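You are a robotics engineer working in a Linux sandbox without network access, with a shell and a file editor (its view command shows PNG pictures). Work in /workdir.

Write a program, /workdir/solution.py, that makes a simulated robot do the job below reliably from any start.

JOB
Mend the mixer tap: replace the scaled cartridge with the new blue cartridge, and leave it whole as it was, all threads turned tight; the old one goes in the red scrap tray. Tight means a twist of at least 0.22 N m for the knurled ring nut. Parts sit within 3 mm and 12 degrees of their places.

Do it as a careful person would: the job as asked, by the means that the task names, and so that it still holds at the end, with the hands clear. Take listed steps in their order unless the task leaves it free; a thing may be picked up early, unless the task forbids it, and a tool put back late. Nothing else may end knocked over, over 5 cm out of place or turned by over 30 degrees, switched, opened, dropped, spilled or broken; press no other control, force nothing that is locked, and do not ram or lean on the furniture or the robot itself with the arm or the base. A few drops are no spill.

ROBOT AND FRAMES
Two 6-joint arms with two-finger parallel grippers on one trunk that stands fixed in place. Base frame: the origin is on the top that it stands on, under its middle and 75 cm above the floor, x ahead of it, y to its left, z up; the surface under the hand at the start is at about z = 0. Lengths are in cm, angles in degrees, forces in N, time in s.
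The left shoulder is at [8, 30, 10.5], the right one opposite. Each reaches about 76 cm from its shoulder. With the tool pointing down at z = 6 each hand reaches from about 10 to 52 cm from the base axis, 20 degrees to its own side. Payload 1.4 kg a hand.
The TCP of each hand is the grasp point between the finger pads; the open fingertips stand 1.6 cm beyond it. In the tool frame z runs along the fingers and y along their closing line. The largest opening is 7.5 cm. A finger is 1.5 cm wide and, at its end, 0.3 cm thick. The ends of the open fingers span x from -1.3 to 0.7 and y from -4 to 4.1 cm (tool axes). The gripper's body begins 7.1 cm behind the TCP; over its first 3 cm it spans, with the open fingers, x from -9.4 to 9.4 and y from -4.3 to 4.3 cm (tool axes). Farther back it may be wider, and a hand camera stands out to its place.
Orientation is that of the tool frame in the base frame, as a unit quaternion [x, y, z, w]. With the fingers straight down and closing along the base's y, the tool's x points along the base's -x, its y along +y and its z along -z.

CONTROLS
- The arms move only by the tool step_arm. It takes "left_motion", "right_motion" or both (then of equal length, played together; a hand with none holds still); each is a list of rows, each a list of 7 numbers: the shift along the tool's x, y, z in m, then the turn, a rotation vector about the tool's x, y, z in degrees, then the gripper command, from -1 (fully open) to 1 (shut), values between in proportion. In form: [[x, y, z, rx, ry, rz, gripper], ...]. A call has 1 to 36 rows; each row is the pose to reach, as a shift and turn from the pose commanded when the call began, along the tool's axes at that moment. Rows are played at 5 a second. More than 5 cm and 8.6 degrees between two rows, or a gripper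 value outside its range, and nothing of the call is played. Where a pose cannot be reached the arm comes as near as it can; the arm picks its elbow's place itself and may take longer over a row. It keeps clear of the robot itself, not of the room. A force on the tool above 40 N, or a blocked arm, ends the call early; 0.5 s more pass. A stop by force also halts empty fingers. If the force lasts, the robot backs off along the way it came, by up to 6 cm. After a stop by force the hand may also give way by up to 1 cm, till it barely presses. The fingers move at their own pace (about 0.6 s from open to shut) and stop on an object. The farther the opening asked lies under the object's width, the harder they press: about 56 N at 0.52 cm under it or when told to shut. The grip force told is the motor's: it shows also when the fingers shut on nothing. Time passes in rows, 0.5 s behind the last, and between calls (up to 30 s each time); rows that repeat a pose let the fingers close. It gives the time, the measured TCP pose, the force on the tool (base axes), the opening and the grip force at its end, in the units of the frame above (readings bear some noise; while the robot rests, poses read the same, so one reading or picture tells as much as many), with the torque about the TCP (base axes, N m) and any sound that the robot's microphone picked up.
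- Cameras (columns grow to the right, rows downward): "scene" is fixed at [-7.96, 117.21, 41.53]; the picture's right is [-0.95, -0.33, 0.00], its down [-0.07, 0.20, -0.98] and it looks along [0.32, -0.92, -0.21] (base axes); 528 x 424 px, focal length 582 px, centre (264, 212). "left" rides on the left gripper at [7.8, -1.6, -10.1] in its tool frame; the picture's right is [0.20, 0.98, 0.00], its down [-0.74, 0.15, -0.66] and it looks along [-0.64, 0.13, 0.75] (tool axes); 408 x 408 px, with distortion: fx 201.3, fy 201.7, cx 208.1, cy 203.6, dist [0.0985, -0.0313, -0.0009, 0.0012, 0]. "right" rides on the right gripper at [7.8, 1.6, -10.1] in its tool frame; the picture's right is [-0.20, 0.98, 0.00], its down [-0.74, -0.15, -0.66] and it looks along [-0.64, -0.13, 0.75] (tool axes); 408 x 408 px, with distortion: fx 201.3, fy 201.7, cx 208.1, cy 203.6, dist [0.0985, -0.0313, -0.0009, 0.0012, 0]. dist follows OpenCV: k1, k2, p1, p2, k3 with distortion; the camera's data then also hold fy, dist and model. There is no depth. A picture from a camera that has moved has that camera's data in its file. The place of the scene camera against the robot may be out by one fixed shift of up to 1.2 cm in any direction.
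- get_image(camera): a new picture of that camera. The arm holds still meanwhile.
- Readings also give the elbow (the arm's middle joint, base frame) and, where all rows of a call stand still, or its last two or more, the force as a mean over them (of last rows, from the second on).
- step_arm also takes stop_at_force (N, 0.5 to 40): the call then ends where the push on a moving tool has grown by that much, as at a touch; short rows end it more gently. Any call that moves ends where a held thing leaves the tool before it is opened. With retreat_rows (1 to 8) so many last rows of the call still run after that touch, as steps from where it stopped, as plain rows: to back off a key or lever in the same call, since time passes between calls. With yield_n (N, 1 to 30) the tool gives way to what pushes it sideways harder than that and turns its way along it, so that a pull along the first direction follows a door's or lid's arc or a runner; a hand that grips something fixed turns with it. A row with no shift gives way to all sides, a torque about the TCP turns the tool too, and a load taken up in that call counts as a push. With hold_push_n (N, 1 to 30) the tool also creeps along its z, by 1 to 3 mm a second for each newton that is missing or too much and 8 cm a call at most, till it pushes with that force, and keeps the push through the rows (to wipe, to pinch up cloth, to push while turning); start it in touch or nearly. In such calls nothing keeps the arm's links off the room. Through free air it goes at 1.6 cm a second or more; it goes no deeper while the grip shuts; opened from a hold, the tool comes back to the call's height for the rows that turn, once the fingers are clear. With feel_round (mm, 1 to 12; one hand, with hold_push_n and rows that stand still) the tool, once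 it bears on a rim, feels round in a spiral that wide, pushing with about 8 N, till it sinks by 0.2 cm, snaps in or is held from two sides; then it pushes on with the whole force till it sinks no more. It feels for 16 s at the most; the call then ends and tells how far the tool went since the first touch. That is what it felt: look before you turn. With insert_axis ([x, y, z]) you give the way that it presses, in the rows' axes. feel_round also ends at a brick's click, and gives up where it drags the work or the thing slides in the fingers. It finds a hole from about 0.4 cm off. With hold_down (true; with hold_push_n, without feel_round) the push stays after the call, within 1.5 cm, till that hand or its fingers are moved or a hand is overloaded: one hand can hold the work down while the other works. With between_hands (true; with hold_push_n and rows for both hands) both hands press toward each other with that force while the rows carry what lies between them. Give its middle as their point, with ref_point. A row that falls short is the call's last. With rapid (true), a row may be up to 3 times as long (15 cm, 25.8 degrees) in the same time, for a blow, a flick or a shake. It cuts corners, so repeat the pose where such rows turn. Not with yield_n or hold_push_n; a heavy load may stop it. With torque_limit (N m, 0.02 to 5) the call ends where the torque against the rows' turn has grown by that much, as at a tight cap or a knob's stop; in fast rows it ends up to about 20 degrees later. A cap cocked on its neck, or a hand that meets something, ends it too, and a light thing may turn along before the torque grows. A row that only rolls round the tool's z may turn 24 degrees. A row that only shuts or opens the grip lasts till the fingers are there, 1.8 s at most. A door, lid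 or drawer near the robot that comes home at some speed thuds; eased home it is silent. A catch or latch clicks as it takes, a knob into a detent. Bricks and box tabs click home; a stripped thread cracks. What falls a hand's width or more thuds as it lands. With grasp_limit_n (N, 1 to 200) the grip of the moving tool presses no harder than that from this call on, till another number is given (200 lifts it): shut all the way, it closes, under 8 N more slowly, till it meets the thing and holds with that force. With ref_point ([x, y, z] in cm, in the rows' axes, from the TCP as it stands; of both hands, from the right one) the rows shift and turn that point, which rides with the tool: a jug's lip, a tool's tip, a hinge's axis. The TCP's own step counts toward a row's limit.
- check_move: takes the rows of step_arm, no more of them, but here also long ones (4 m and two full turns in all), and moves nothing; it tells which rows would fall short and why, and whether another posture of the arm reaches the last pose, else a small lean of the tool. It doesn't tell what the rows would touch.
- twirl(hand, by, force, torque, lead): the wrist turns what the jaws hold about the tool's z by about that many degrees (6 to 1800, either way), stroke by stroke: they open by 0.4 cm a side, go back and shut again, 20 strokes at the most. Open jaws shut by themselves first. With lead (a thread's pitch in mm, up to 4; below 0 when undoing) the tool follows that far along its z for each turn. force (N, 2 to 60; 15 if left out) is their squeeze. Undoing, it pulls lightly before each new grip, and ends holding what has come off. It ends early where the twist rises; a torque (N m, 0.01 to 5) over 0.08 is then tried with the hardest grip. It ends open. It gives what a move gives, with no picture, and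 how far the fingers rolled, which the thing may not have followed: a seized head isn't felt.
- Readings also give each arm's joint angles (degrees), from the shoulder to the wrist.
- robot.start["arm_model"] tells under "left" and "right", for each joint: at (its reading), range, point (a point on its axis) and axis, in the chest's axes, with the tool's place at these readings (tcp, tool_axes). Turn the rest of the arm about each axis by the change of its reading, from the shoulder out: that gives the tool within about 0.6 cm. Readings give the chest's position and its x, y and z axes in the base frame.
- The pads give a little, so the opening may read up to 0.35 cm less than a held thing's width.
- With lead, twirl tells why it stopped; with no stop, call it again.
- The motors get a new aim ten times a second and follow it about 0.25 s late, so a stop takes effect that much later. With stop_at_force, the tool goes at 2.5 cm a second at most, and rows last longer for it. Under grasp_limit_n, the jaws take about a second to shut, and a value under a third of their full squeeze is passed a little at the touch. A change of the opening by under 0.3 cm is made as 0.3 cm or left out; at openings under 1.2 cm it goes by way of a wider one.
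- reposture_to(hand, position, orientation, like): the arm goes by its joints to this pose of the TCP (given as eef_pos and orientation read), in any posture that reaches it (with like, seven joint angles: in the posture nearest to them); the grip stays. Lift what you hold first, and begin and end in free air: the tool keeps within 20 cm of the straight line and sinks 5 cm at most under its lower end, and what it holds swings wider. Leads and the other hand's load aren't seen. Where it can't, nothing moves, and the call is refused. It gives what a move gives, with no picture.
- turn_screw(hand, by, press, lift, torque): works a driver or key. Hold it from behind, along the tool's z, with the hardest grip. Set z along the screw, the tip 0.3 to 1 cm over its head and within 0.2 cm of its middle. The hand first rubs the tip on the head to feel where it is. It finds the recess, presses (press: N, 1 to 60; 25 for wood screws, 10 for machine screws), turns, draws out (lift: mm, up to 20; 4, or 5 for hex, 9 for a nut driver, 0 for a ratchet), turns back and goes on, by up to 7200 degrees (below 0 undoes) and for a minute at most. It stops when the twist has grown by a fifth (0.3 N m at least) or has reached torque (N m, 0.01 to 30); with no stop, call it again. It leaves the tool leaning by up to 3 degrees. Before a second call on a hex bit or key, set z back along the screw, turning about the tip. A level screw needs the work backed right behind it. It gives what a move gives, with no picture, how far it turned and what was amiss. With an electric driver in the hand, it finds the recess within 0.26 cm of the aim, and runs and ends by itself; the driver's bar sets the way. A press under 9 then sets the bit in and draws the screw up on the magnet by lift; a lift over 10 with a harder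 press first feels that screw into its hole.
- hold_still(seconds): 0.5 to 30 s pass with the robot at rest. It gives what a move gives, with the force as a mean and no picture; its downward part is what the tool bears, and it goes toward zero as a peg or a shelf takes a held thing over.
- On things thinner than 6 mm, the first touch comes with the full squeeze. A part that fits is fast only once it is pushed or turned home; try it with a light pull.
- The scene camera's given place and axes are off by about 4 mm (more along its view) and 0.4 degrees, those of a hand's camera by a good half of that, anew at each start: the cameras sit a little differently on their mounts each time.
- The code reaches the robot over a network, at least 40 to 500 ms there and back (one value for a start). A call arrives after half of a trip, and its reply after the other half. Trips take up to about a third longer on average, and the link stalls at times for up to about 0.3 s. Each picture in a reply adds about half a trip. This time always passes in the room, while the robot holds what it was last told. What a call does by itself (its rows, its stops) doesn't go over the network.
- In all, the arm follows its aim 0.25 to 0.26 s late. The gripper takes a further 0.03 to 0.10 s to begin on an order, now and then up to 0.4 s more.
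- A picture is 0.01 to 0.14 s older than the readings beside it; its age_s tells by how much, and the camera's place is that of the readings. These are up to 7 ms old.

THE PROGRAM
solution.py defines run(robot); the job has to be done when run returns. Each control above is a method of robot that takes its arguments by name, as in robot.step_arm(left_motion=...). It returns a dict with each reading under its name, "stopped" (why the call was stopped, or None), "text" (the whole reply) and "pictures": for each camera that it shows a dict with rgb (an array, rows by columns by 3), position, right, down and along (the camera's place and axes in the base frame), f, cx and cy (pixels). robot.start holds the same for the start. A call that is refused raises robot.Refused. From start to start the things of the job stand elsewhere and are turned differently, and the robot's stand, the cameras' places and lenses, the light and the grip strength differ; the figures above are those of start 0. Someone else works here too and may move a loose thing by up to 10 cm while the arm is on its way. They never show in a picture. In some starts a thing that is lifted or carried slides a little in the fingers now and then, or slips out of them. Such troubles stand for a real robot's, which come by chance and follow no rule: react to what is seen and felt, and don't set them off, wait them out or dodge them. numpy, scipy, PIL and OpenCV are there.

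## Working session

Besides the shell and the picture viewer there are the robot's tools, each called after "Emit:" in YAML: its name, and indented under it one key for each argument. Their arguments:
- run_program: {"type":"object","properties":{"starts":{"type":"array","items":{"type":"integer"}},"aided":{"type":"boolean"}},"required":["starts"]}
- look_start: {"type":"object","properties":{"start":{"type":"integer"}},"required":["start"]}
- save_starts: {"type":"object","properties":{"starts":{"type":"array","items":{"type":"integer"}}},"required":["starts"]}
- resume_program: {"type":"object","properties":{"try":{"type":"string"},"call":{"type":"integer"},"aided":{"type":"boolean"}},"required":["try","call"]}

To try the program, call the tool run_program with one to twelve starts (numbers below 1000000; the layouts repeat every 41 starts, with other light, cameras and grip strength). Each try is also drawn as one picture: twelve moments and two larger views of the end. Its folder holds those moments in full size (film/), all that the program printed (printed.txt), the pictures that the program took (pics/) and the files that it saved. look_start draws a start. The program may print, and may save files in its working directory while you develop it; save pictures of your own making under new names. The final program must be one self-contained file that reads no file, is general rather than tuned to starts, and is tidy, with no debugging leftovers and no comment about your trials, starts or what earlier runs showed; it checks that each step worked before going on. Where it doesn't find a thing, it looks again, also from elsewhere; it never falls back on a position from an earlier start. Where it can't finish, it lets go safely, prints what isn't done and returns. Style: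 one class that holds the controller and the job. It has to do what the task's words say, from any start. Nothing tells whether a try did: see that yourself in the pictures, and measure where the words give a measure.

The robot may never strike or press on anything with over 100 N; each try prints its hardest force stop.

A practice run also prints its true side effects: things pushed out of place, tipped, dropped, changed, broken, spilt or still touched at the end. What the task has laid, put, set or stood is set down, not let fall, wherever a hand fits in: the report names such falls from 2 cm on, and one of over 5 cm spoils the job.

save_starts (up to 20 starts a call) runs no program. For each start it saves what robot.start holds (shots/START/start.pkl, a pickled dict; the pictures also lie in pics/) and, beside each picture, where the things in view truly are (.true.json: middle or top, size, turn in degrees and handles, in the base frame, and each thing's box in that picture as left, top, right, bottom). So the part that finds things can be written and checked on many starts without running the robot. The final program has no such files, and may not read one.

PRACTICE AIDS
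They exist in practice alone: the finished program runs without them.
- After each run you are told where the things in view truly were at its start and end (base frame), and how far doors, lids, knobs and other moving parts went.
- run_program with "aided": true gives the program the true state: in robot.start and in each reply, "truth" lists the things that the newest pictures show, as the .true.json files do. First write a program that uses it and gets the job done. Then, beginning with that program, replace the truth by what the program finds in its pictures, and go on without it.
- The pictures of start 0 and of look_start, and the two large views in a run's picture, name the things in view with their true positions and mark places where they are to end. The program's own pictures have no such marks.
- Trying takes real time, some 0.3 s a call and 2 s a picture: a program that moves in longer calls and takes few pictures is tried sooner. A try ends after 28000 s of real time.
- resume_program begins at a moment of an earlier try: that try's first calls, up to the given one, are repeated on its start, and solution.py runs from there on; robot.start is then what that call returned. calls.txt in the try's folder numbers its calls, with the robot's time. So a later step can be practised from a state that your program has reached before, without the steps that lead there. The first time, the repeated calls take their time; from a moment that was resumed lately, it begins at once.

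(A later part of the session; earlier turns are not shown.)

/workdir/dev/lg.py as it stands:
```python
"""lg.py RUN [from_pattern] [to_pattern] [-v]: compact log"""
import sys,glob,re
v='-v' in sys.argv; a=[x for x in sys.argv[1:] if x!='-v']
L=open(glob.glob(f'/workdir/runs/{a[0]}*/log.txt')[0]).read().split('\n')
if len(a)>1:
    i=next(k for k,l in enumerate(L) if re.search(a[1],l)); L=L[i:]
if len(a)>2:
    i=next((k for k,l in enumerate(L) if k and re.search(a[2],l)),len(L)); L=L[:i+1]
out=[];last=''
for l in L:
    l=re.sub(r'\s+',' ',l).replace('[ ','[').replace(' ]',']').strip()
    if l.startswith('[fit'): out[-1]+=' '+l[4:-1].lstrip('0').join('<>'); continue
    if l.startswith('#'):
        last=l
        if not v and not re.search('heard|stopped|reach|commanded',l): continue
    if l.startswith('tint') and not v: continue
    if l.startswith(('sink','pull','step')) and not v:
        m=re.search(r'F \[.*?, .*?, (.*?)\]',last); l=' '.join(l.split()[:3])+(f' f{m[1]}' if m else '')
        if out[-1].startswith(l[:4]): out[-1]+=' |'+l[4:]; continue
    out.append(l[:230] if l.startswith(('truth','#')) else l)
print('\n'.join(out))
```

Emit:
run_program:
  starts: [42,44,46,48]
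  aided: true

```text
start 42: the program ran to its end; ended at 908 s after 473 calls; force stops 0; side effects: none; picture: runs/021_start42/film.png
truly, at the start (base frame, cm): mixer tap middle [34.0, 13.6, 4.9], turned -105.0 degrees; blue cartridge middle [38.0, 39.3, 4.5], turned -73.0 degrees; red collar ring middle [35.6, 13.1, 11.2], turned -105.0 degrees; dome cover middle [35.6, 13.1, 9.6], turned -105.0 degrees; mixer lever middle [32.9, 13.8, 13.2], turned -105.0 degrees; mixer tap leaflet middle [56.9, 21.1, 13.3], turned -91.0 degrees; spare parts board middle [29.7, 43.0, 0.6], turned -73.0 degrees; red scrap tray middle [34.8, -11.0, 1.1], turned -108.0 degrees
truly, at the end (base frame, cm): mixer tap middle [34.0, 13.5, 4.9], turned -105.0 degrees; blue cartridge middle [35.4, 13.2, 10.1], turned -107.0 degrees; red collar ring middle [28.4, 41.0, 1.6], turned -49.0 degrees; knurled ring nut middle [26.2, 35.9, 1.8], turned -51.0 degrees; scaled cartridge middle [33.8, -8.3, 1.5], turned 41.0 degrees; red scrap tray top [34.8, -11.1, 0.4], turned -108.0 degrees; mixer tap leaflet middle [56.9, 21.1, 13.3], turned -91.0 degrees; red scrap tray middle [34.8, -11.1, 1.1], turned -108.0 degrees; spare parts board middle [29.7, 43.0, 0.6], turned -73.0 degrees
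['0:0', '1:1', '2:1', '3:2', '4:1', '5:0', '6:1', '7:1']

start 44: the program ran to its end; ended at 1463 s after 661 calls; force stops 2, the hardest at 54 N; side effects: none; picture: runs/021_start44/film.png
truly, at the start (base frame, cm): mixer tap middle [20.4, -0.6, 4.9], turned -106.0 degrees; blue cartridge middle [35.7, 18.8, 4.5], turned -104.0 degrees; dome cover middle [22.0, -1.0, 9.6], turned -106.0 degrees; mixer lever middle [19.3, -0.3, 13.2], turned -106.0 degrees; red scrap tray top [32.9, -31.7, 0.4], turned -121.0 degrees; red scrap tray middle [32.9, -31.7, 1.1], turned -121.0 degrees; spare parts board middle [30.5, 26.3, 0.6], turned -104.0 degrees; mixer tap leaflet middle [57.5, -2.3, 13.3], turned -95.0 degrees
truly, at the end (base frame, cm): mixer tap middle [22.6, 2.8, 4.9], turned -105.0 degrees; blue cartridge middle [37.3, 24.2, 2.2], turned 146.0 degrees; red collar ring middle [33.0, 33.3, 1.6], turned 4.0 degrees; dome cover middle [24.2, 2.4, 9.6], turned -101.0 degrees; mixer lever middle [23.9, 24.6, 2.3], turned -83.0 degrees; scaled cartridge middle [24.1, 2.4, 10.1], turned -106.0 degrees; red scrap tray top [32.9, -31.7, 0.4], turned -121.0 degrees; spare parts board middle [30.5, 26.3, 0.6], turned -104.0 degrees; mixer tap leaflet middle [57.5, -2.3, 13.3], turned -95.0 degrees; red scrap tray middle [32.9, -31.7, 1.1], turned -121.0 degrees
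['0:0', '1:1', '2:1', '3:FAIL', '4:FAIL', '5:1', '6:FAIL', '7:FAIL']

start 46: the program ran to its end; ended at 1597 s after 613 calls; force stops 1, the hardest at 40 N; side effects: none; picture: runs/021_start46/film.png
truly, at the start (base frame, cm): mixer tap middle [23.0, 7.8, 4.9], turned -126.0 degrees; blue cartridge middle [36.4, 27.7, 4.5], turned -97.0 degrees; dome cover middle [24.4, 6.8, 9.6], turned -126.0 degrees; mixer lever middle [22.1, 8.5, 13.2], turned -126.0 degrees; red scrap tray top [26.0, -20.9, 0.4], turned -91.0 degrees; spare parts board middle [30.3, 34.5, 0.6], turned -97.0 degrees; red scrap tray middle [26.0, -20.9, 1.1], turned -91.0 degrees; mixer tap leaflet middle [54.8, -4.8, 13.3], turned -103.0 degrees
truly, at the end (base frame, cm): 
['0:0', '1:1', '2:1', '3:NOTFOUND', '4:FAIL', '5:0', '6:FAIL', '7:FAIL']

start 48: the program ran to its end; ended at 2638 s after 982 calls; force stops 0; side effects: none; picture: runs/021_start48/film.png
truly, at the start (base frame, cm): mixer tap middle [35.6, 14.4, 4.9], turned -99.0 degrees; blue cartridge middle [38.2, 38.9, 4.5], turned -69.0 degrees; red collar ring middle [37.3, 14.1, 11.2], turned -99.0 degrees; dome cover middle [37.3, 14.1, 9.6], turned -99.0 degrees; mixer lever middle [34.5, 14.5, 13.2], turned -99.0 degrees; mixer tap leaflet middle [58.3, 23.0, 13.3], turned -88.0 degrees; spare parts board middle [29.7, 42.1, 0.6], turned -69.0 degrees; red scrap tray middle [28.4, -7.2, 1.1], turned -74.0 degrees
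truly, at the end (base frame, cm): mixer tap middle [35.6, 14.4, 4.9], turned -99.0 degrees; blue cartridge middle [28.5, 33.8, 4.5], turned 100.0 degrees; red collar ring middle [18.7, 46.1, 1.6], turned -113.0 degrees; knurled ring nut middle [13.8, 33.7, 0.7], turned 172.0 degrees; dome cover middle [33.2, 42.1, 2.2], turned 158.0 degrees; mixer lever middle [14.9, 21.8, 1.2], turned 50.0 degrees; scaled cartridge middle [27.1, -4.4, 1.6], turned 30.0 degrees; spare parts board middle [29.7, 42.1, 0.6], turned -69.0 degrees; mixer tap leaflet middle [58.3, 23.0, 13.3], turned -88.0 degrees; red scrap tray middle [28.4, -7.2, 1.1], turned -74.0 degrees
['0:0', '1:FAIL', '2:1', '3:1', '4:FAIL', '5:0', '6:1', '7:FAIL']
```

```bash
cd /workdir/dev && python3 lg.py 021_start42 '===== 1' | grep -v hypothesis | grep -E 'DROP|TROUBLE|=====|examined|search|clearest|GRASP|spot|held|truth' | cut -c1-260 | head -120
```

```text
===== 1 remove ['lever'] call 29 cpu 22.84
GRASP lever [-0. -0.15 1.86 2.36 -2.36 89.98]
truth mixer.leve [33.1, 13.8, 16.3] y-104 t1
held lever [0.02 0.02 0.03 -0.14 0.57 0.66] support 0.83 108 <17>
DROP lever [36.23, 28.42, 18.11]
TROUBLE the lever slipped out of the fingers ['remove', 'put_by', 'free_spot', 'view', 'travel', 'play', 'lose_hold']
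truth mixer.leve [34.7, 29.3, 1.2] y-109 t0; scale.cart [35.4, 13.2, 10.1] y-105 t0
search lever [34.42 27.77 1.03] 24 [(array([28.11, 29.93, 2.61]), 33, 0.67), (array([37.16, 34.64, 2.61]), 32, 0.72), (array([30.15, 32.55, 2.55]), 26, 0.55)] <19> <20> <21> <22>
examined lever [33.31 28.87 2.31] tilt 4.17 yaw -110.49 score 71.34 <26>
clearest 0.32 [35.92 27.9 0.94] -110.49 [0.03 -0.1 1.85 0. 0. 105.]
GRASP lever [-0. -0.15 1.84 0.89 -4.73 104.95]
spot lever [36.08 27.85 0.92] -110.29 tilt 3.64 moved [0.21 -0.11 -0.03] support 0.78 120 <27>
spot lever [36.13 27.76 0.91] -110.47 tilt 2.23 moved [0.05 -0.09 -0.] support 0.72 120 <28>
truth mixer.leve [35.3, 29.3, 2.7] y-105 t2
held lever [-0.03 0.01 -0.03 0.01 -0.83 -2.91] support 0.80 98 <29>
truth mixer.leve [24.6, 41.4, 18.2] y-70 t2
clearest -5.81 [18.45 44.81 2.13] -51.90 [0.05 -0.25 1.76 0.87 -3.38 101.81]
truth mixer.leve [17.5, 43.3, 4.5] y-50 t3
held lever [-0.03 -0.01 0.03 0.34 -0.48 -1.05] support 0.85 99 <31>
truth mixer.leve [17.8, 43.2, 2.3] y-51 t0
spot lever [18.43 44.9 2.33] -52.14 tilt 0.09 moved [-0.05 0.06 -0.08] support 0.84 119 <32>
===== 2 remove ['collar'] call 88 cpu 73.96
GRASP collar [-0.03 -0.1 1.88 0. 0. 75.]
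truth colla.ring [35.8, 13.1, 15.4] y-105 t3
held collar [-0.05 0. 0.01 -0.07 -0.5 0.] support 0.84 92 <35>
DROP collar [26.47, 42.99, 19.01]
TROUBLE the collar slipped out of the fingers ['remove', 'put_by', 'free_spot', 'view', 'travel', 'play', 'lose_hold']
truth colla.ring [28.4, 41.0, 1.6] y-49 t0
search collar [25.3 41.41 1.03] 22 [(array([26.77, 40.72, 2.53]), 49, 0.91), (array([47.39, 30.25, 2.35]), 23, 0.77), (array([46.31, 32.62, 2.35]), 12, 0.6)] <37> <38> <39> <40>
examined collar [26.97 40.71 2.6] tilt 0.90 yaw 0.00 score 163.79 <41>
===== 3 remove ['dome'] call 113 cpu 81.07
GRASP dome [-0.03 -0.1 1.85 0. 0. 75.]
truth ring.nut [35.6, 13.1, 9.5] y-105 t0; dome.cove [36.0, 12.9, 15.7] y-104 t2
held dome [0.01 0. -0.01 0.13 -0.28 -0.02] support 0.88 86 <44>
DROP dome [37.02, 24.02, 17.85]
TROUBLE the dome slipped out of the fingers ['remove', 'put_by', 'free_spot', 'view', 'travel', 'play', 'lose_hold']
truth dome.cove [37.2, 19.6, 2.3] y-93 t0
search dome [35.1 23.66 1.03] 24 [(array([35.79, 19.03, 3.11]), 52, 0.8), (array([35.79, 19.03, 3.11]), 52, 0.8), (array([47.67, 32.11, 3.39]), 17, 0.88)] <46> <47> <48> <49>
examined dome [35.86 19. 3.04] tilt 2.72 yaw 0.01 score 149.20 <50>
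clearest 13.63 [35.86 18.99 1.92] 0.01 [0.11 0.03 1.91 -1.57 11.93 14.95]
GRASP dome [0.1 -0.01 1.91 1.1 11.46 15.22]
spot dome [35.65 18.88 2.13] -0.01 tilt 1.80 moved [-0.2 -0.07 0.21] support 0.89 125 <51>
spot dome [35.6 18.64 2.15] -0.02 tilt 2.42 moved [-0.05 -0.23 0.02] support 0.68 125 <52>
truth dome.cove [37.4, 19.5, 3.7] y-93 t0
held dome [-0.06 -0.01 0.01 0.01 -1.26 -0.06] support 0.74 86 <53>
#149 t368.8 n24 l [25.28 41.35 20.] err [10.61 -22.7 -2.1] [-6.9 1.8 -15.6] F [-5.6, 1.4, -2.7] T [-0.06, -0.02, -0.04] w 1.08 0.10 stopped in row 10 (left hand): the held thing left the tool; the commanded pose is now the measure
TROUBLE the dome slipped out of the fingers ['remove', 'put_by', 'free_spot', 'view', 'travel', 'play', 'lose_hold']
truth dome.cove [38.1, 19.2, 2.3] y-97 t0
search dome [35.89 18.65 1.03] 23 [(array([36.75, 18.5 , 3.25]), 53, 0.86), (array([36.75, 18.5 , 3.25]), 53, 0.86), (array([49.46, 7.54, 3.31]), 26, 0.67)] <54> <55> <56> <57>
examined dome [36.79 18.31 3.07] tilt 3.04 yaw -0.01 score 151.09 <58>
clearest 21.35 [36.79 18.31 1.95] -0.01 [0.11 0. 1.91 0. 12. 0.]
GRASP dome [0.12 -0.05 1.91 3.01 12.34 0.32]
spot dome [36.59 18.34 2.12] -0.03 tilt 2.18 moved [-0.21 0.09 0.17] support 0.88 125 <59>
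spot dome [36.72 18.41 2.12] -0.02 tilt 1.00 moved [0.13 0.07 0.] support 0.78 125 <60>
truth dome.cove [38.4, 19.3, 3.8] y-97 t1
held dome [0.12 0.01 -0.02 -0.26 1.26 -0.56] support 0.80 87 <61>
truth dome.cove [26.6, 41.9, 18.3] y-67 t14
clearest -6.76 [24.38 49.71 2.13] 47.26 [0.2 -0.04 1.89 2.25 11.25 -0.28]
truth dome.cove [25.7, 50.2, 4.7] y-51 t1
held dome [-0.01 -0. 0.01 -0.13 -0.1 -0.29] support 0.76 87 <63>
truth dome.cove [25.8, 50.1, 2.2] y-50 t0
spot dome [24.3 49.87 2.44] 47.44 tilt 0.10 moved [-0.12 0.17 0.03] support 0.74 125 <64>
===== 4 remove ['nut'] call 186 cpu 105.11
GRASP nut [-0.1 0.02 1.85 0. 0. -10.72]
truth ring.nut [35.6, 13.1, 9.5] y62 t0
truth ring.nut [35.6, 13.1, 9.6] y-132 t0
truth ring.nut [35.6, 13.1, 9.7] y33 t0
truth mixer.tap [34.0, 13.5, 4.9] y-105 t0; ring.nut [35.6, 13.1, 9.7] y-159 t0
truth ring.nut [35.6, 13.1, 9.8] y7 t0
truth ring.nut [35.6, 13.1, 9.9] y174 t0
truth ring.nut [35.7, 12.9, 15.8] y-19 t1
held nut [-0. 0.11 -0.15 0.04 -0.91 0.09] support 0.82 98 <79>
truth ring.nut [26.9, 42.3, 17.7] y-39 t2
clearest -2.60 [23.79 33.76 2.13] -144.40 [-0.03 0.01 1.7 0.31 0.06 156.31]
DROP nut [25.16, 34.79, 17.06]
TROUBLE the nut slipped out of the fingers ['remove', 'put_by', 'set_down', 'travel', 'play', 'lose_hold']
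truth ring.nut [26.2, 35.9, 1.8] y-51 t0
search nut [23.61 33.68 1.03] 24 [(array([24.81, 35.65, 2.57]), 40, 0.94), (array([25.02, 50.93, 2.83]), 34, 0.69), (array([25.03, 50.93, 2.83]), 33, 0.69)] <82> <83> <84> <85>
examined nut [24.86 35.44 2.79] tilt 0.12 yaw 0.01 score 100.35 <86>
===== 5 choose_scrap_hand [] call 351 cpu 113.73
===== 6 scrap [] call 351 cpu 115.76
GRASP old cartridge [-0.03 -0.1 5.15 0. 0. 75.]
truth scale.cart [35.8, 13.0, 14.2] y-104 t1
held old cartridge [0.04 0.02 -0.01 -0.04 0.14 -0.17] support 0.74 113 <90>
DROP old cartridge [34.78, 9.94, 18.07]
TROUBLE the old cartridge slipped out of the fingers ['scrap', 'find_flat', 'view', 'travel', 'play', 'lose_hold']
truth scale.cart [32.6, 19.1, 2.3] y84 t90
search old cartridge [32.85 10.4 1.03] 24 [(array([31.23, 18.17, 3.63]), 21, 0.76), (array([26.24, 18. , 5.45]), 19, 0.56), (array([47.04, 27.05, 2.23]), 13, 0.44)] <92> <93> <94> <95>
examined old cartridge [31.2 18.2 3.59] tilt 89.70 yaw -24.44 score 79.39 <96>
clearest 156.46 [32.13 18.1 2.35] -6.00 [-0.5 0. 2.04 0. -24. 0.]
GRASP old cartridge [-0.75 -0.25 3.86 18.27 -112.57 11.93]
spot old cartridge [27.76 18.6 3.78] -25.05 tilt 89.86 moved [-0.05 0.04 0.21] support 0.61 122 <97>
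spot old cartridge [27.65 18.48 3.83] -24.72 tilt 89.87 moved [-0.1 -0.12 0.05] support 0.54 114 <98>
truth scale.cart [32.9, 18.5, 4.2] y85 t89
held old cartridge [-0.24 0.02 0.36 -0.03 1.27 -0.49] support 0.81 91 <99>
truth scale.cart [25.0, 4.1, 22.3] y28 t96
truth scale.cart [33.2, -8.6, 3.7] y41 t89
held old cartridge [0.01 0.01 0.01 0.02 0.21 0.04] support 0.89 93 <101>
truth scale.cart [33.8, -8.3, 1.5] y41 t90; scrap.tray [34.8, -11.1, 1.1] y-108 t0
spot old cartridge [29.92 -7.2 3.42] -67.25 tilt 90.16 moved [0.17 0.04 0.22] support 0.75 122 <102>
===== 7 refit ['new cartridge'] call 412 cpu 130.17
GRASP new cartridge [-0. -0.15 5.16 2.36 -2.36 89.98]
spot new cartridge [36.98 38.85 2.09] -74.15 tilt 0.50 moved [0.03 0.21 -0.04] support 0.83 175 <104>
spot new cartridge [36.96 38.9 2.09] -74.06 tilt 0.45 moved [-0.03 0.08 -0.] support 0.73 175 <105>
truth blue.cart [38.1, 39.4, 6.2] y-73 t1
held new cartridge [-0.06 0.03 0.02 0.15 0.31 -0.28] support 0.74 132 <106>
DROP new cartridge [39.97, 33.01, 16.98]
TROUBLE the new cartridge slipped out of the fingers ['refit', 'p', 'put_on', 'travel', 'play', 'lose_hold']
truth blue.cart [38.8, 37.7, 4.5] y-76 t0
search new cartridge [38.25 32.12 1.03] 19 [(array([37.84, 37.27, 5.27]), 47, 0.74), (array([37.7 , 37.14, 5.4]), 47, 0.74), (array([46.71, 27.36, 2.22]), 4, 0.49)] <107> <108> <109> <110>
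examined new cartridge [37.79 37.1 5.34] tilt 1.06 yaw 14.61 score 138.67 <111>
GRASP new cartridge [-0. -0.15 5.16 2.36 -2.36 89.98]
spot new cartridge [37.8 37.28 1.92] -77.43 tilt 0.37 moved [0.01 0.19 -0.01] support 0.78 175 <112>
spot new cartridge [37.83 37.26 1.91] -77.27 tilt 0.32 moved [0.02 0.01 -0.01] support 0.78 175 <113>
truth blue.cart [39.1, 37.8, 6.1] y-76 t1
held new cartridge [-0. 0.03 -0.08 0.48 0.71 -1.24] support 0.71 125 <114>
truth blue.cart [35.3, 13.2, 15.0] y-106 t0
held new cartridge [-0. 0.01 0.01 -0.08 0.46 -0.63] support 0.75 125 <115>
truth blue.cart [35.3, 13.3, 14.8] y-106 t1
held new cartridge [-0.01 0. 0. -0.05 0.21 -0.35] support 0.75 125 <117>
```

```bash
cd /workdir/dev && python3 lg.py 021_start44 '===== 3' '===== 4' | grep -v hypothesis | cut -c1-300 | head -70
```

```text
===== 3 remove ['dome'] call 112 cpu 64.63
GRASP dome [-0.07 -0.07 1.85 0. 0. 45.]
track plate [-0.25 0.17 -0.02 0.04 -0.03 0.1] support 0.76 343 <40>
track plate [0.09 -0.06 0. -0.08 -0.02 -0.12] support 0.72 326 <41>
#120 t264.3 n9 l [21.63 -1.29 12.52] err [0.02 -0.04 -0.31] [0.2 0.1 0.1] F [0.3, -1.8, -0.4] T [-0.07, 0.0, 0.01] w 4.50 34.70 ['heard: pop']
truth ring.nut [22.0, -1.0, 9.5] y-106 t0; dome.cove [22.2, -1.2, 15.7] y-106 t5
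held dome [-0.04 0.01 0.04 -0.02 -0.01 -0.] support 0.92 87 <42>
track plate [-0.04 -0.03 0.07 0.06 -0.04 -0.12] support 0.88 264 <43>
DROP dome [25.18, 2.35, 18.72]
TROUBLE the dome slipped out of the fingers ['remove', 'put_by', 'free_spot', 'view', 'travel', 'play', 'lose_hold']
truth dome.cove [22.1, -1.1, 11.1] y-106 t10
search dome [24.68 2.39 0.23] 24 [(array([50.42, 10.9 , 2.59]), 33, 0.77), (array([49.93, 6.31, 2.53]), 25, 0.67), (array([21.57, -7. , 3.62]), 24, 0.81)] <44> <45> <46> <47>
search dome [25.51 -3.76 0.] 24 [(array([48.91, -3.81, 2.53]), 30, 0.7), (array([38.59, -27.73, 2.5]), 25, 0.72), (array([49.88, -20.88, 2.5]), 25, 0.73)] <51>
search dome [14.56 6.52 0.] 24 [(array([-1.73, -7.36, 2.52]), 20, 0.55), (array([3.9 , -19.4 , 1.38]), 20, 0.56), (array([35.07, 14.06, 2.52]), 19, 0.62)] <52>
#146 t337.7 n16 l [-1.12 -4.42 12.5] err [3.91 2.25 6.] [-6.2 1.2 5.9] F [1.1, 6.0, -3.3] T [0.03, 0.0, -0.05] w 7.46 0.00 ["left hand out of reach, approached as far as the arm can: row 9 (row 9: the arm would meet the robot's bo
#149 t341.2 n20 l [-4.28 -5.78 12.5] err [3.27 1.99 5.84] [-6.7 -0.7 -32.7] F [2.0, 4.7, -3.3] T [-0.02, 0.05, -0.04] w 7.46 0.10 ["left hand out of reach, approached as far as the arm can: row 9 (row 9: the arm would meet the rob
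#153 t345.3 n26 l [1.24 -6.93 12.5] err [-1.23 3.39 5.7] [-4.6 5.6 76.2] F [0.7, 2.0, -0.1] T [-0.01, 0.05, 0.09] w 7.46 0.10 ["left hand out of reach, approached as far as the arm can: row 8 (row 8: the arm would meet the robot's <53> <54> <55>
#157 t350.9 n14 l [4.03 -16.4 12.5] err [-1.34 2.62 5.68] [-4.4 0.8 -0.5] F [-1.4, -5.1, 3.4] T [0.1, 0.02, 0.07] w 7.46 0.10 ['left hand out of reach, approached as far as the arm can: row 7 (row 7: the arm would meet the other a
#163 t360.9 n32 l [6.76 -18.49 12.5] err [-4.51 2.06 5.78] [-5.5 27.1 97.9] F [1.1, 9.2, -4.9] T [-0.05, 0.07, 0.07] w 7.46 0.20 ['left hand out of reach, approached as far as the arm can: row 12 (row 12: the arm would meet the ot <56> <57> <58>
search dome [25.16 13.94 0.] 24 [(array([47.74, 6.19, 1.35]), 30, 0.61), (array([36.43, 18.37, 3.53]), 24, 0.72), (array([20.51, 0.43, 3.66]), 19, 0.74)] <59> <60> <61> <62>
search dome [37.96 7.64 0.] 18 [(array([49.82, 9.17, 2.59]), 34, 0.76), (array([49.86, 9.17, 2.53]), 34, 0.75), (array([50.13, 16.83, 2.4]), 22, 0.61)] <66>
search dome [13.01 17.89 0.] 24 [(array([10.2 , 30.21, 2.53]), 20, 0.49), (array([5.27, -2.73, 2.52]), 15, 0.65), (array([1.1 , -3.29, 2.53]), 15, 0.56)] <67>
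search dome [30.91 27.83 0.] 19 [(array([22.91, 24.67, 3.55]), 24, 0.63), (array([46.64, 6.75, 1.29]), 22, 0.55), (array([24.4 , 25.01, 3.58]), 20, 0.56)] <68> <69> <70> <71>
search dome [20.01 30.01 0.] 18 [(array([25.99, 24.03, 2.44]), 15, 0.79), (array([31.94, 32.21, 3.53]), 11, 0.48), (array([9.86, 27.39, 2.57]), 9, 0.56)] <72>
search dome [44.86 26.61 0.] 5 [(array([49.08, 13.24, 2.6]), 17, 0.54), (array([48.09, 6.07, 2.45]), 14, 0.59), (array([47.98, 5.88, 2.44]), 9, 0.5)] <73>
search dome [27.66 42.51 0.] 12 [(array([23.01, 61.63, 2.52]), 24, 0.69), (array([21.19, 69.16, 2.62]), 23, 0.59), (array([29.6 , 61.2 , 2.58]), 12, 0.63)] <74> <75> <76> <77>
search dome [13.01 42.13 0.] 15 [(array([13.14, 61.14, 2.57]), 31, 0.92), (array([5.96, 31.21, 2.53]), 21, 0.93), (array([7.47, 37.09, 2.49]), 20, 0.58)] <81> <82> <83> <84>
#219 t540.6 n26 l [6.86 34.15 12.5] err [-0.02 0.44 5.88] [15.1 -1.7 -2.] F [1.5, -0.2, 3.6] T [0.04, 0.01, -0.07] w 7.46 0.00 ["left hand out of reach, approached as far as the arm can: row 20 (row 20: the arm would meet the robo
TROUBLE a place is out of reach ['remove', 'put_by', 'find_part', 'examine', 'view', 'travel', 'leaned']
search dome [24.68 2.39 0.23] 24 [(array([50.26, 8.73, 2.51]), 36, 0.82), (array([50.4 , 11.06, 2.62]), 29, 0.72), (array([26.67, 5.14, 3.63]), 22, 0.7)] <85> <86> <87> <88>
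search dome [25.51 -3.76 0.] 24 [(array([50.29, -20.72, 2.54]), 25, 0.73), (array([49.08, -3.7 , 2.51]), 24, 0.65), (array([38.79, -27.56, 2.5]), 21, 0.68)] <92> <93> <94> <95>
search dome [14.56 6.52 0.] 24 [(array([37.6 , 17.87, 2.57]), 23, 0.72), (array([34.99, 13.91, 2.52]), 20, 0.65), (array([3.89, -19.41, 1.37]), 19, 0.56)] <96>
#248 t630.8 n20 l [4.02 -16.42 12.5] err [0.09 0.65 5.66] [-9.4 0.4 -0.] F [0.0, 1.1, 0.2] T [0.08, 0.03, -0.03] w 7.46 0.10 ['left hand out of reach, approached as far as the arm can: row 15 (row 15: the arm would meet the other 
#254 t640.8 n32 l [6.75 -18.51 12.5] err [-4.35 2.37 5.38] [-5.4 25.8 94.5] F [0.1, -7.3, 2.3] T [0.0, 0.08, 0.04] w 7.46 0.00 ['left hand out of reach, approached as far as the arm can: row 12 (row 12: the arm would meet the othe <97> <98> <99>
search dome [25.16 13.94 0.] 24 [(array([47.73, 6. , 1.32]), 28, 0.64), (array([36.36, 18.34, 3.62]), 23, 0.82), (array([34.43, 14.98, 3.56]), 21, 0.74)] <100> <101> <102> <103>
search dome [37.96 7.64 0.] 18 [(array([49.89, 9.16, 2.51]), 34, 0.73), (array([48.81, -0.88, 2.53]), 23, 0.67), (array([50.01, 16.83, 2.47]), 18, 0.58)] <107>
search dome [13.01 17.89 0.] 24 [(array([0.85, -6. , 2.54]), 23, 0.69), (array([12.77, 31.94, 2.54]), 19, 0.52), (array([7.54, 25.92, 2.52]), 17, 0.63)] <108>
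#276 t711.5 n23 l [9.89 31.12 12.5] err [-0.17 -0.05 2.7] [2.4 -7.9 0.1] F [0.3, -1.1, 1.2] T [0.05, -0.02, -0.02] w 7.46 0.00 ["left hand out of reach, approached as far as the arm can: row 21 (row 21: the arm would meet the robo
TROUBLE a place is out of reach ['remove', 'put_by', 'find_part', 'examine', 'view', 'travel', 'leaned']
search dome [24.68 2.39 0.23] 24 [(array([50.47, 10.94, 2.47]), 28, 0.66), (array([49.79, 6.39, 2.56]), 26, 0.68), (array([26.6 , 5.12, 3.61]), 20, 0.63)] <109> <110> <111> <112>
search dome [25.51 -3.76 0.] 24 [(array([48.98, -3.6 , 2.53]), 27, 0.68), (array([49.9 , -1.43, 2.58]), 26, 0.71), (array([50.07, -20.66, 2.53]), 25, 0.73)] <116>
search dome [14.56 6.52 0.] 24 [(array([36.66, 17.75, 3.58]), 23, 0.76), (array([18.35, 18.43, 2.55]), 22, 0.65), (array([37.64, 17.75, 2.56]), 22, 0.7)] <117> <118> <119> <120>
#307 t810.7 n23 l [-4.36 -6.07 12.5] err [1.96 1.55 5.53] [-7.5 -1.4 -48.1] F [0.4, 4.9, -3.8] T [-0.07, -0.03, -0.04] w 7.46 0.00 ["left hand out of reach, approached as far as the arm can: row 10 (row 10: the arm would meet the 
#311 t814.7 n23 l [1.16 -7.21 12.5] err [-2.13 2.84 5.38] [-5.3 5.4 66.1] F [-0.9, -3.9, 2.6] T [0.01, -0.01, 0.04] w 7.46 0.20 ["left hand out of reach, approached as far as the arm can: row 7 (row 7: the arm would meet the robot <121> <122> <123>
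#315 t819.1 n19 l [22.86 15.87 19.] err [-23.33 -20.25 -1.07] [-3. -1.3 -65.1] F [-1.9, -5.8, 2.1] T [-0.01, 0.01, -0.04] w 7.46 0.20 ["left hand out of reach, approached as far as the arm can: row 3 (row 3: the arm would meet the
search dome [25.16 13.94 0.] 18 [(array([2.7 , -22.37, 2.53]), 31, 0.7), (array([2.45, -29.61, 2.51]), 28, 0.71), (array([14.92, 0.29, 3.63]), 23, 0.85)] <124>
#319 t826.6 n14 l [2.89 -19.38 12.5] err [-1.75 5.27 5.65] [-0.8 -0.4 -4.7] F [1.1, 8.2, -3.6] T [0.05, -0.04, -0.06] w 7.46 0.00 ['left hand out of reach, approached as far as the arm can: row 6 (row 6: the arm would meet the oth
#323 t829.8 n20 l [-0.05 -21.17 12.5] err [1.02 6.61 5.87] [-5.7 -21.8 -69.9] F [-0.2, 5.1, -2.7] T [-0.08, -0.01, -0.02] w 7.46 0.10 ['left hand out of reach, approached as far as the arm can: row 3 (row 3: the arm would meet the
#326 t832.7 n20 l [5.57 -21.53 12.5] err [-4.33 7.19 5.58] [-1. 21.3 62.5] F [-0.7, -2.0, 2.6] T [0.04, 0.02, 0.02] w 7.46 0.00 ['left hand out of reach, approached as far as the arm can: row 4 (row 4: the arm would meet the other <125> <126> <127>
examined dome [2.95 -22.14 2.59] tilt 92.62 yaw -176.47 score 74.08 <128>
clearest 440.12 [3.02 -22.14 0.29] 176.52 [2.41 -0.51 5.05 15.69 -27.18 58.57]
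#330 t837.9 n15 l [0.65 -21.49 7.84] err [0.5 7.36 9.99] [11.3 -4.7 25.5] F [-0.6, -7.6, 2.5] T [0.01, 0.02, 0.04] w 3.87 0.20 ['left hand out of reach, approached as far as the arm can: row 3 (row 3: the arm would meet the other 
#331 t841.2 n21 l [0.65 -21.49 5.34] err [0.41 2.54 4.37] [3.9 -1.8 8.9] F [-0.8, 5.9, -0.4] T [0.11, -0.05, 0.07] w 0.00 45.20 ['left hand out of reach, approached as far as the arm can: row 14 (row 14: the arm would meet the oth
#332 t842.2 n4 l [0.65 -21.49 5.34] err [0.25 1.56 1.89] [3.1 -0.9 5.2] F [-0.5, 5.0, 0.9] T [0.08, -0.01, 0.07] w 0.00 45.20 ['left hand out of reach, approached as far as the arm can: row 2 (row 2: the arm would meet the other a
#333 t843.0 n3 l [0.65 -21.49 5.34] err [0.19 1.5 1.91] [3. -0.7 5.] F [0.1, 5.6, -0.3] T [0.09, -0.05, 0.08] w 0.00 45.70 ['left hand out of reach, approached as far as the arm can: row 1 (row 1: the arm would meet the other arm;
#334 t843.8 n3 l [0.65 -21.49 5.34] err [0.19 1.5 1.91] [3. -0.7 5.] F [-0.3, 5.5, 0.3] T [0.04, -0.04, 0.02] w 0.00 45.10 ['left hand out of reach, approached as far as the arm can: row 1 (row 1: the arm would meet the other arm;
#335 t844.6 n3 l [0.65 -21.49 5.34] err [0.19 1.5 1.91] [3. -0.7 5.] F [-0.5, 5.8, 0.4] T [0.08, -0.11, 0.05] w 0.00 45.80 ['left hand out of reach, approached as far as the arm can: row 1 (row 1: the arm would meet the other arm;
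#336 t845.8 n25 l [5.97 -21.81 5.34] err [-5.01 1.73 1.87] [3. -0.7 5.] F [0.8, 9.1, -1.4] T [0.07, -0.04, 0.08] w 0.00 45.40 ['left hand out of reach, approached as far as the arm can: row 3 (row 3: the arm would meet the other a
#337 t846.6 n9 l [5.97 -21.81 8.84] err [-5.01 1.73 -1.63] [3. -0.7 5.] F [0.6, 9.7, -1.1] T [0.08, -0.02, 0.06] w 0.00 45.30 ['left hand out of reach, approached as far as the arm can: row 1 (row 1: the arm would meet the other a
#338 t847.5 n9 l [0.96 -20.08 18.] err [0.07 -0.4 -9.71] [1. -0.1 0.] F [0.2, 10.0, -3.1] T [-0.06, -0.05, 0.05] w 0.00 45.20 ['left hand out of reach, approached as far as the arm can: row 2 (row 2: the arm would meet the other a
#339 t848.5 n15 l [4.18 -19.21 19.] err [-3.98 -0.28 -10.63] [1.9 2. -28.3] F [-4.5, 12.6, 0.3] T [-0.75, -0.44, -0.09] w 7.44 0.10 ['left hand out of reach, approached as far as the arm can: row 1 (row 1: the arm would meet the o
search dome [4.07 -22.21 2.64] 7 [(array([7.66, -33.82, 2.55]), 17, 0.55), (array([7.78, -34.22, 2.51]), 16, 0.55), (array([11.22, -40.84, 2.51]), 15, 0.52)] <129>
#342 t855.3 n14 l [7.59 -30.82 12.5] err [-3.47 7.01 4.51] [7.4 0.2 -16.8] F [-0.6, 5.7, 8.3] T [-1.53, 0.12, -0.28] w 7.50 0.10 stopped in row 10 (left hand): the force on the tool passed its limit at 48 N (the readings are from 
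TROUBLE the arm was stopped on its way ['remove', 'put_by', 'find_part', 'examine', 'view', 'travel']
search dome [4.07 -22.21 2.64] 17 [(array([2.68, -34.8 , 2.54]), 29, 0.67), (array([0.61, -23.83, 2.51]), 22, 0.64), (array([0.63, -23.26, 2.51]), 21, 0.62)] <130>
#348 t866.0 n13 l [2.83 -31.8 12.5] err [0.7 9.15 4.73] [13. -1.4 -5.1] F [3.0, 11.5, 3.9] T [-1.1, 0.47, -0.24] w 7.49 0.10 stopped in row 8 (left hand): the force on the tool passed its limit at 54 N (the readings are from after
TROUBLE the arm was stopped on its way ['remove', 'put_by', 'find_part', 'examine', 'view', 'travel']
search dome [4.07 -22.21 2.64] 17 [(array([2.64, -34.71, 2.56]), 30, 0.68), (array([2.12, -42.88, 2.52]), 26, 0.62), (array([14.39, -41.57, 2.51]), 23, 0.6)] <131>
#354 t877.4 n13 l [2.79 -31.71 12.5] err [0.68 9.46 3.69] [14.9 -1.6 -3.7] F [0.8, 13.1, 1.7] T [-1.07, 0.22, -0.22] w 7.49 0.10 stopped in row 8 (right hand): the arm was blocked (upper arm on the other arm); the commanded pose i
TROUBLE the arm was stopped on its way ['remove', 'put_by', 'find_part', 'examine', 'view', 'travel']
```

```bash
cd /workdir/dev && python3 lg.py 021_start46 '===== 3' '===== 4' | grep -v hypothesis | cut -c1-260 | head -40
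```

```text
===== 3 remove ['dome'] call 214 cpu 152.48
GRASP dome [-0.03 -0.1 1.85 0. 0. 75.]
track plate [-0.01 0. 0.02 -0.07 -0.03 0.08] support 0.75 349 <65>
track plate [0.01 0.02 0.06 -0.16 -0.04 0.16] support 0.70 327 <66>
#222 t610.4 n9 l [24.84 7.08 12.28] err [0.08 -0.03 -0.36] [0.2 0.4 -0.1] F [0.7, -0.4, -2.2] T [-0.03, -0.04, -0.03] w 4.54 33.80 ['heard: pop']
truth ring.nut [24.4, 6.8, 9.5] y-126 t0; dome.cove [24.4, 6.7, 15.9] y-125 t3
held dome [0.01 -0. 0.02 0.04 0. 0.01] support 0.84 88 <67>
track plate [0.02 0. 0.08 -0.02 -0.02 -0.3] support 0.86 264 <68>
DROP dome [28.57, 13.77, 18.76]
TROUBLE the dome slipped out of the fingers ['remove', 'put_by', 'free_spot', 'view', 'travel', 'play', 'lose_hold']
truth dome.cove [24.9, 7.7, 12.0] y-94 t40
search dome [28.84 13.97 -0.12] 24 [(array([49.82, 8.39, 2.27]), 25, 0.68), (array([47.73, 5.84, 0.95]), 22, 0.61), (array([46.92, -4.15, 2.21]), 21, 0.7)] <69> <70> <71> <72>
search dome [25.16 13.93 0.] 24 [(array([47.56, 5.97, 1.04]), 22, 0.62), (array([36.94, 28.04, 3.18]), 20, 0.53), (array([36.94, 28.03, 3.2]), 18, 0.5)] <76> <77> <78> <79>
search dome [37.96 7.63 0.] 21 [(array([50.14, 8.59, 2.24]), 27, 0.68), (array([50.75, -8.37, 1.07]), 21, 0.57), (array([45.89, -22.25, 2.2]), 14, 0.44)] <80>
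search dome [30.91 27.82 0.] 24 [(array([47.33, 6.35, 1.]), 17, 0.47), (array([47.33, 6.34, 1.]), 17, 0.46), (array([28.17, 23.12, 2.19]), 17, 0.63)] <81> <82> <83> <84>
search dome [14.56 6.51 0.] 24 [(array([5.57, -19.53, 1.01]), 18, 0.68), (array([5.58, -19.54, 1.]), 18, 0.68), (array([-5.96, -2.13, 2.17]), 15, 0.53)] <88>
#274 t791.7 n32 l [8.4 -18.53 12.5] err [-0.01 -0.07 0.88] [-1.5 -0. 0.5] F [0.1, 9.2, -3.8] T [-0.1, 0.0, 0.04] w 7.49 0.10 ['left hand out of reach, approached as far as the arm can: row 31 (row 31: the arm would meet the other  <89> <90> <91>
#276 t795.3 n5 l [8.39 -18.6 18.] err [-0.02 -0.11 -0.93] [0.8 0.3 -0.] F [0.4, 7.1, -3.7] T [-0.07, 0.06, 0.03] w 7.49 0.10 ['left hand out of reach, approached as far as the arm can: row 4 (row 4: the arm would meet the other ar
#277 t796.7 n21 l [34.74 3.07 17.] err [-26.44 -21.47 -0.21] [4. -20.2 -114.2] F [0.1, -6.1, 2.4] T [0.04, 0.04, 0.03] w 7.49 0.10 ['left hand out of reach, approached as far as the arm can: row 1 (row 1: the arm would meet the ot
#279 t798.2 n2 l [8.3 -18.4 18.] err [-0. -0. -1.21] [2. 0.1 0.] F [-0.1, -6.8, 0.7] T [0.01, 0.06, 0.07] w 7.49 0.10 ['left hand out of reach, approached as far as the arm can: row 1 (row 1: the arm would meet the other arm; shor
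#281 t800.4 n27 l [31.57 -2.4 18.] err [-23.2 -15.77 -1.03] [11. -37. -161.1] F [-0.5, -8.4, 3.8] T [0.05, 0.01, 0.0] w 7.49 0.20 ['left hand out of reach, approached as far as the arm can: row 1 (row 1: the arm would meet the oth
#283 t801.9 n2 l [8.37 -18.17 18.] err [-0.01 -0.17 -0.88] [0.5 0.1 -0.1] F [0.1, 2.4, -3.6] T [0.04, 0.0, 0.02] w 7.49 0.00 ['left hand out of reach, approached as far as the arm can: row 1 (row 1: the arm would meet the other ar
#285 t804.1 n20 l [38.11 3.78 17.] err [-29.7 -22.14 0.45] [-8.4 -3.5 -46.6] F [-0.4, -7.1, 2.6] T [-0.04, -0.03, 0.02] w 7.49 0.10 ['left hand out of reach, approached as far as the arm can: row 1 (row 1: the arm would meet the o <92> <93> <94>
#287 t806.0 n2 l [8.41 -18.36 18.] err [-0. -0.02 -0.52] [1. 0. 0.] F [0.4, 1.2, -3.0] T [-0.04, 0.01, 0.04] w 7.49 0.10 ['left hand out of reach, approached as far as the arm can: row 1 (row 1: the arm would meet the other arm; s
search dome [13.01 17.88 0.] 24 [(array([9.12, 26.56, 2.18]), 28, 0.74), (array([36.69, 27.86, 3.2]), 24, 0.84), (array([42.82, 28.31, 2.18]), 21, 0.72)] <95>
TROUBLE a place is out of reach ['remove', 'put_by', 'find_part', 'examine', 'view', 'travel', 'leaned']
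search dome [28.84 13.97 -0.12] 24 [(array([49.9 , 8.53, 2.26]), 26, 0.74), (array([47.77, 6.01, 0.96]), 21, 0.61), (array([37.65, 28.27, 3.25]), 17, 0.59)] <96> <97> <98> <99>
search dome [25.16 13.93 0.] 24 [(array([37.19, 28.03, 3.08]), 22, 0.58), (array([33.61, 0.12, 0.97]), 20, 0.68), (array([47.56, 5.84, 1.02]), 20, 0.56)] <100> <101> <102> <103>
search dome [37.96 7.63 0.] 23 [(array([50.18, 8.64, 2.24]), 28, 0.67), (array([50.75, -8.19, 1.05]), 24, 0.58), (array([46.92, -16.45, 2.19]), 13, 0.62)] <107>
#320 t929.1 n32 l [48.36 -13.82 12.5] err [0.34 -0.23 2.56] [-2.2 -2.7 0.2] F [-3.8, 4.4, -2.2] T [-0.06, -0.07, 0.03] w 7.49 0.10 stopped in row 32 (left hand): the force on the tool passed its limit at 40 N (the readings are fro
TROUBLE the arm was stopped on its way ['remove', 'put_by', 'find_part', 'examine', 'view', 'travel']
truth tap.leaf [55.5, -5.0, 13.3] y-102 t0
search dome [28.84 13.97 -0.12] 24 [(array([50.24, 8.22, 2.26]), 29, 0.76), (array([50.24, 8.22, 2.25]), 29, 0.76), (array([36.92, 28.13, 3.23]), 17, 0.55)] <108>
search dome [25.16 13.93 0.] 24 [(array([37.32, 27.96, 3.02]), 19, 0.6), (array([37.02, 27.94, 3.16]), 18, 0.51), (array([31.64, 13.56, 3.27]), 16, 0.61)] <109> <110> <111> <112>
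search dome [37.96 7.63 0.] 23 [(array([50.64, 8.23, 2.19]), 29, 0.7), (array([51.09, 10.52, 2.22]), 20, 0.64), (array([46.95, -21.65, 2.17]), 14, 0.57)] <116>
truth tap.leaf [56.3, -5.6, 13.3] y-100 t0 <117> <118> <119>
truth tap.leaf [56.4, -5.6, 13.3] y-100 t0
search dome [30.91 27.82 0.] 24 [(array([48.24, 4.96, 0.95]), 19, 0.53), (array([28.12, 23.13, 2.17]), 17, 0.64), (array([33.9 , 21.57, 2.17]), 17, 0.65)] <120> <121> <122> <123>
search dome [14.56 6.51 0.] 24 [(array([32.21, -13.77, 2.16]), 16, 0.57), (array([5.64, -19.52, 1.]), 15, 0.57), (array([5.64, -19.53, 0.99]), 15, 0.57)] <127>
#368 t1097.9 n32 l [8.47 -18.51 12.5] err [-0.02 -0.08 0.58] [-1.2 -0.2 0.5] F [0.3, 5.0, -0.8] T [-0.09, 0.02, 0.07] w 7.49 0.10 ['left hand out of reach, approached as far as the arm can: row 31 (row 31: the arm would meet the o <128> <129> <130>
```

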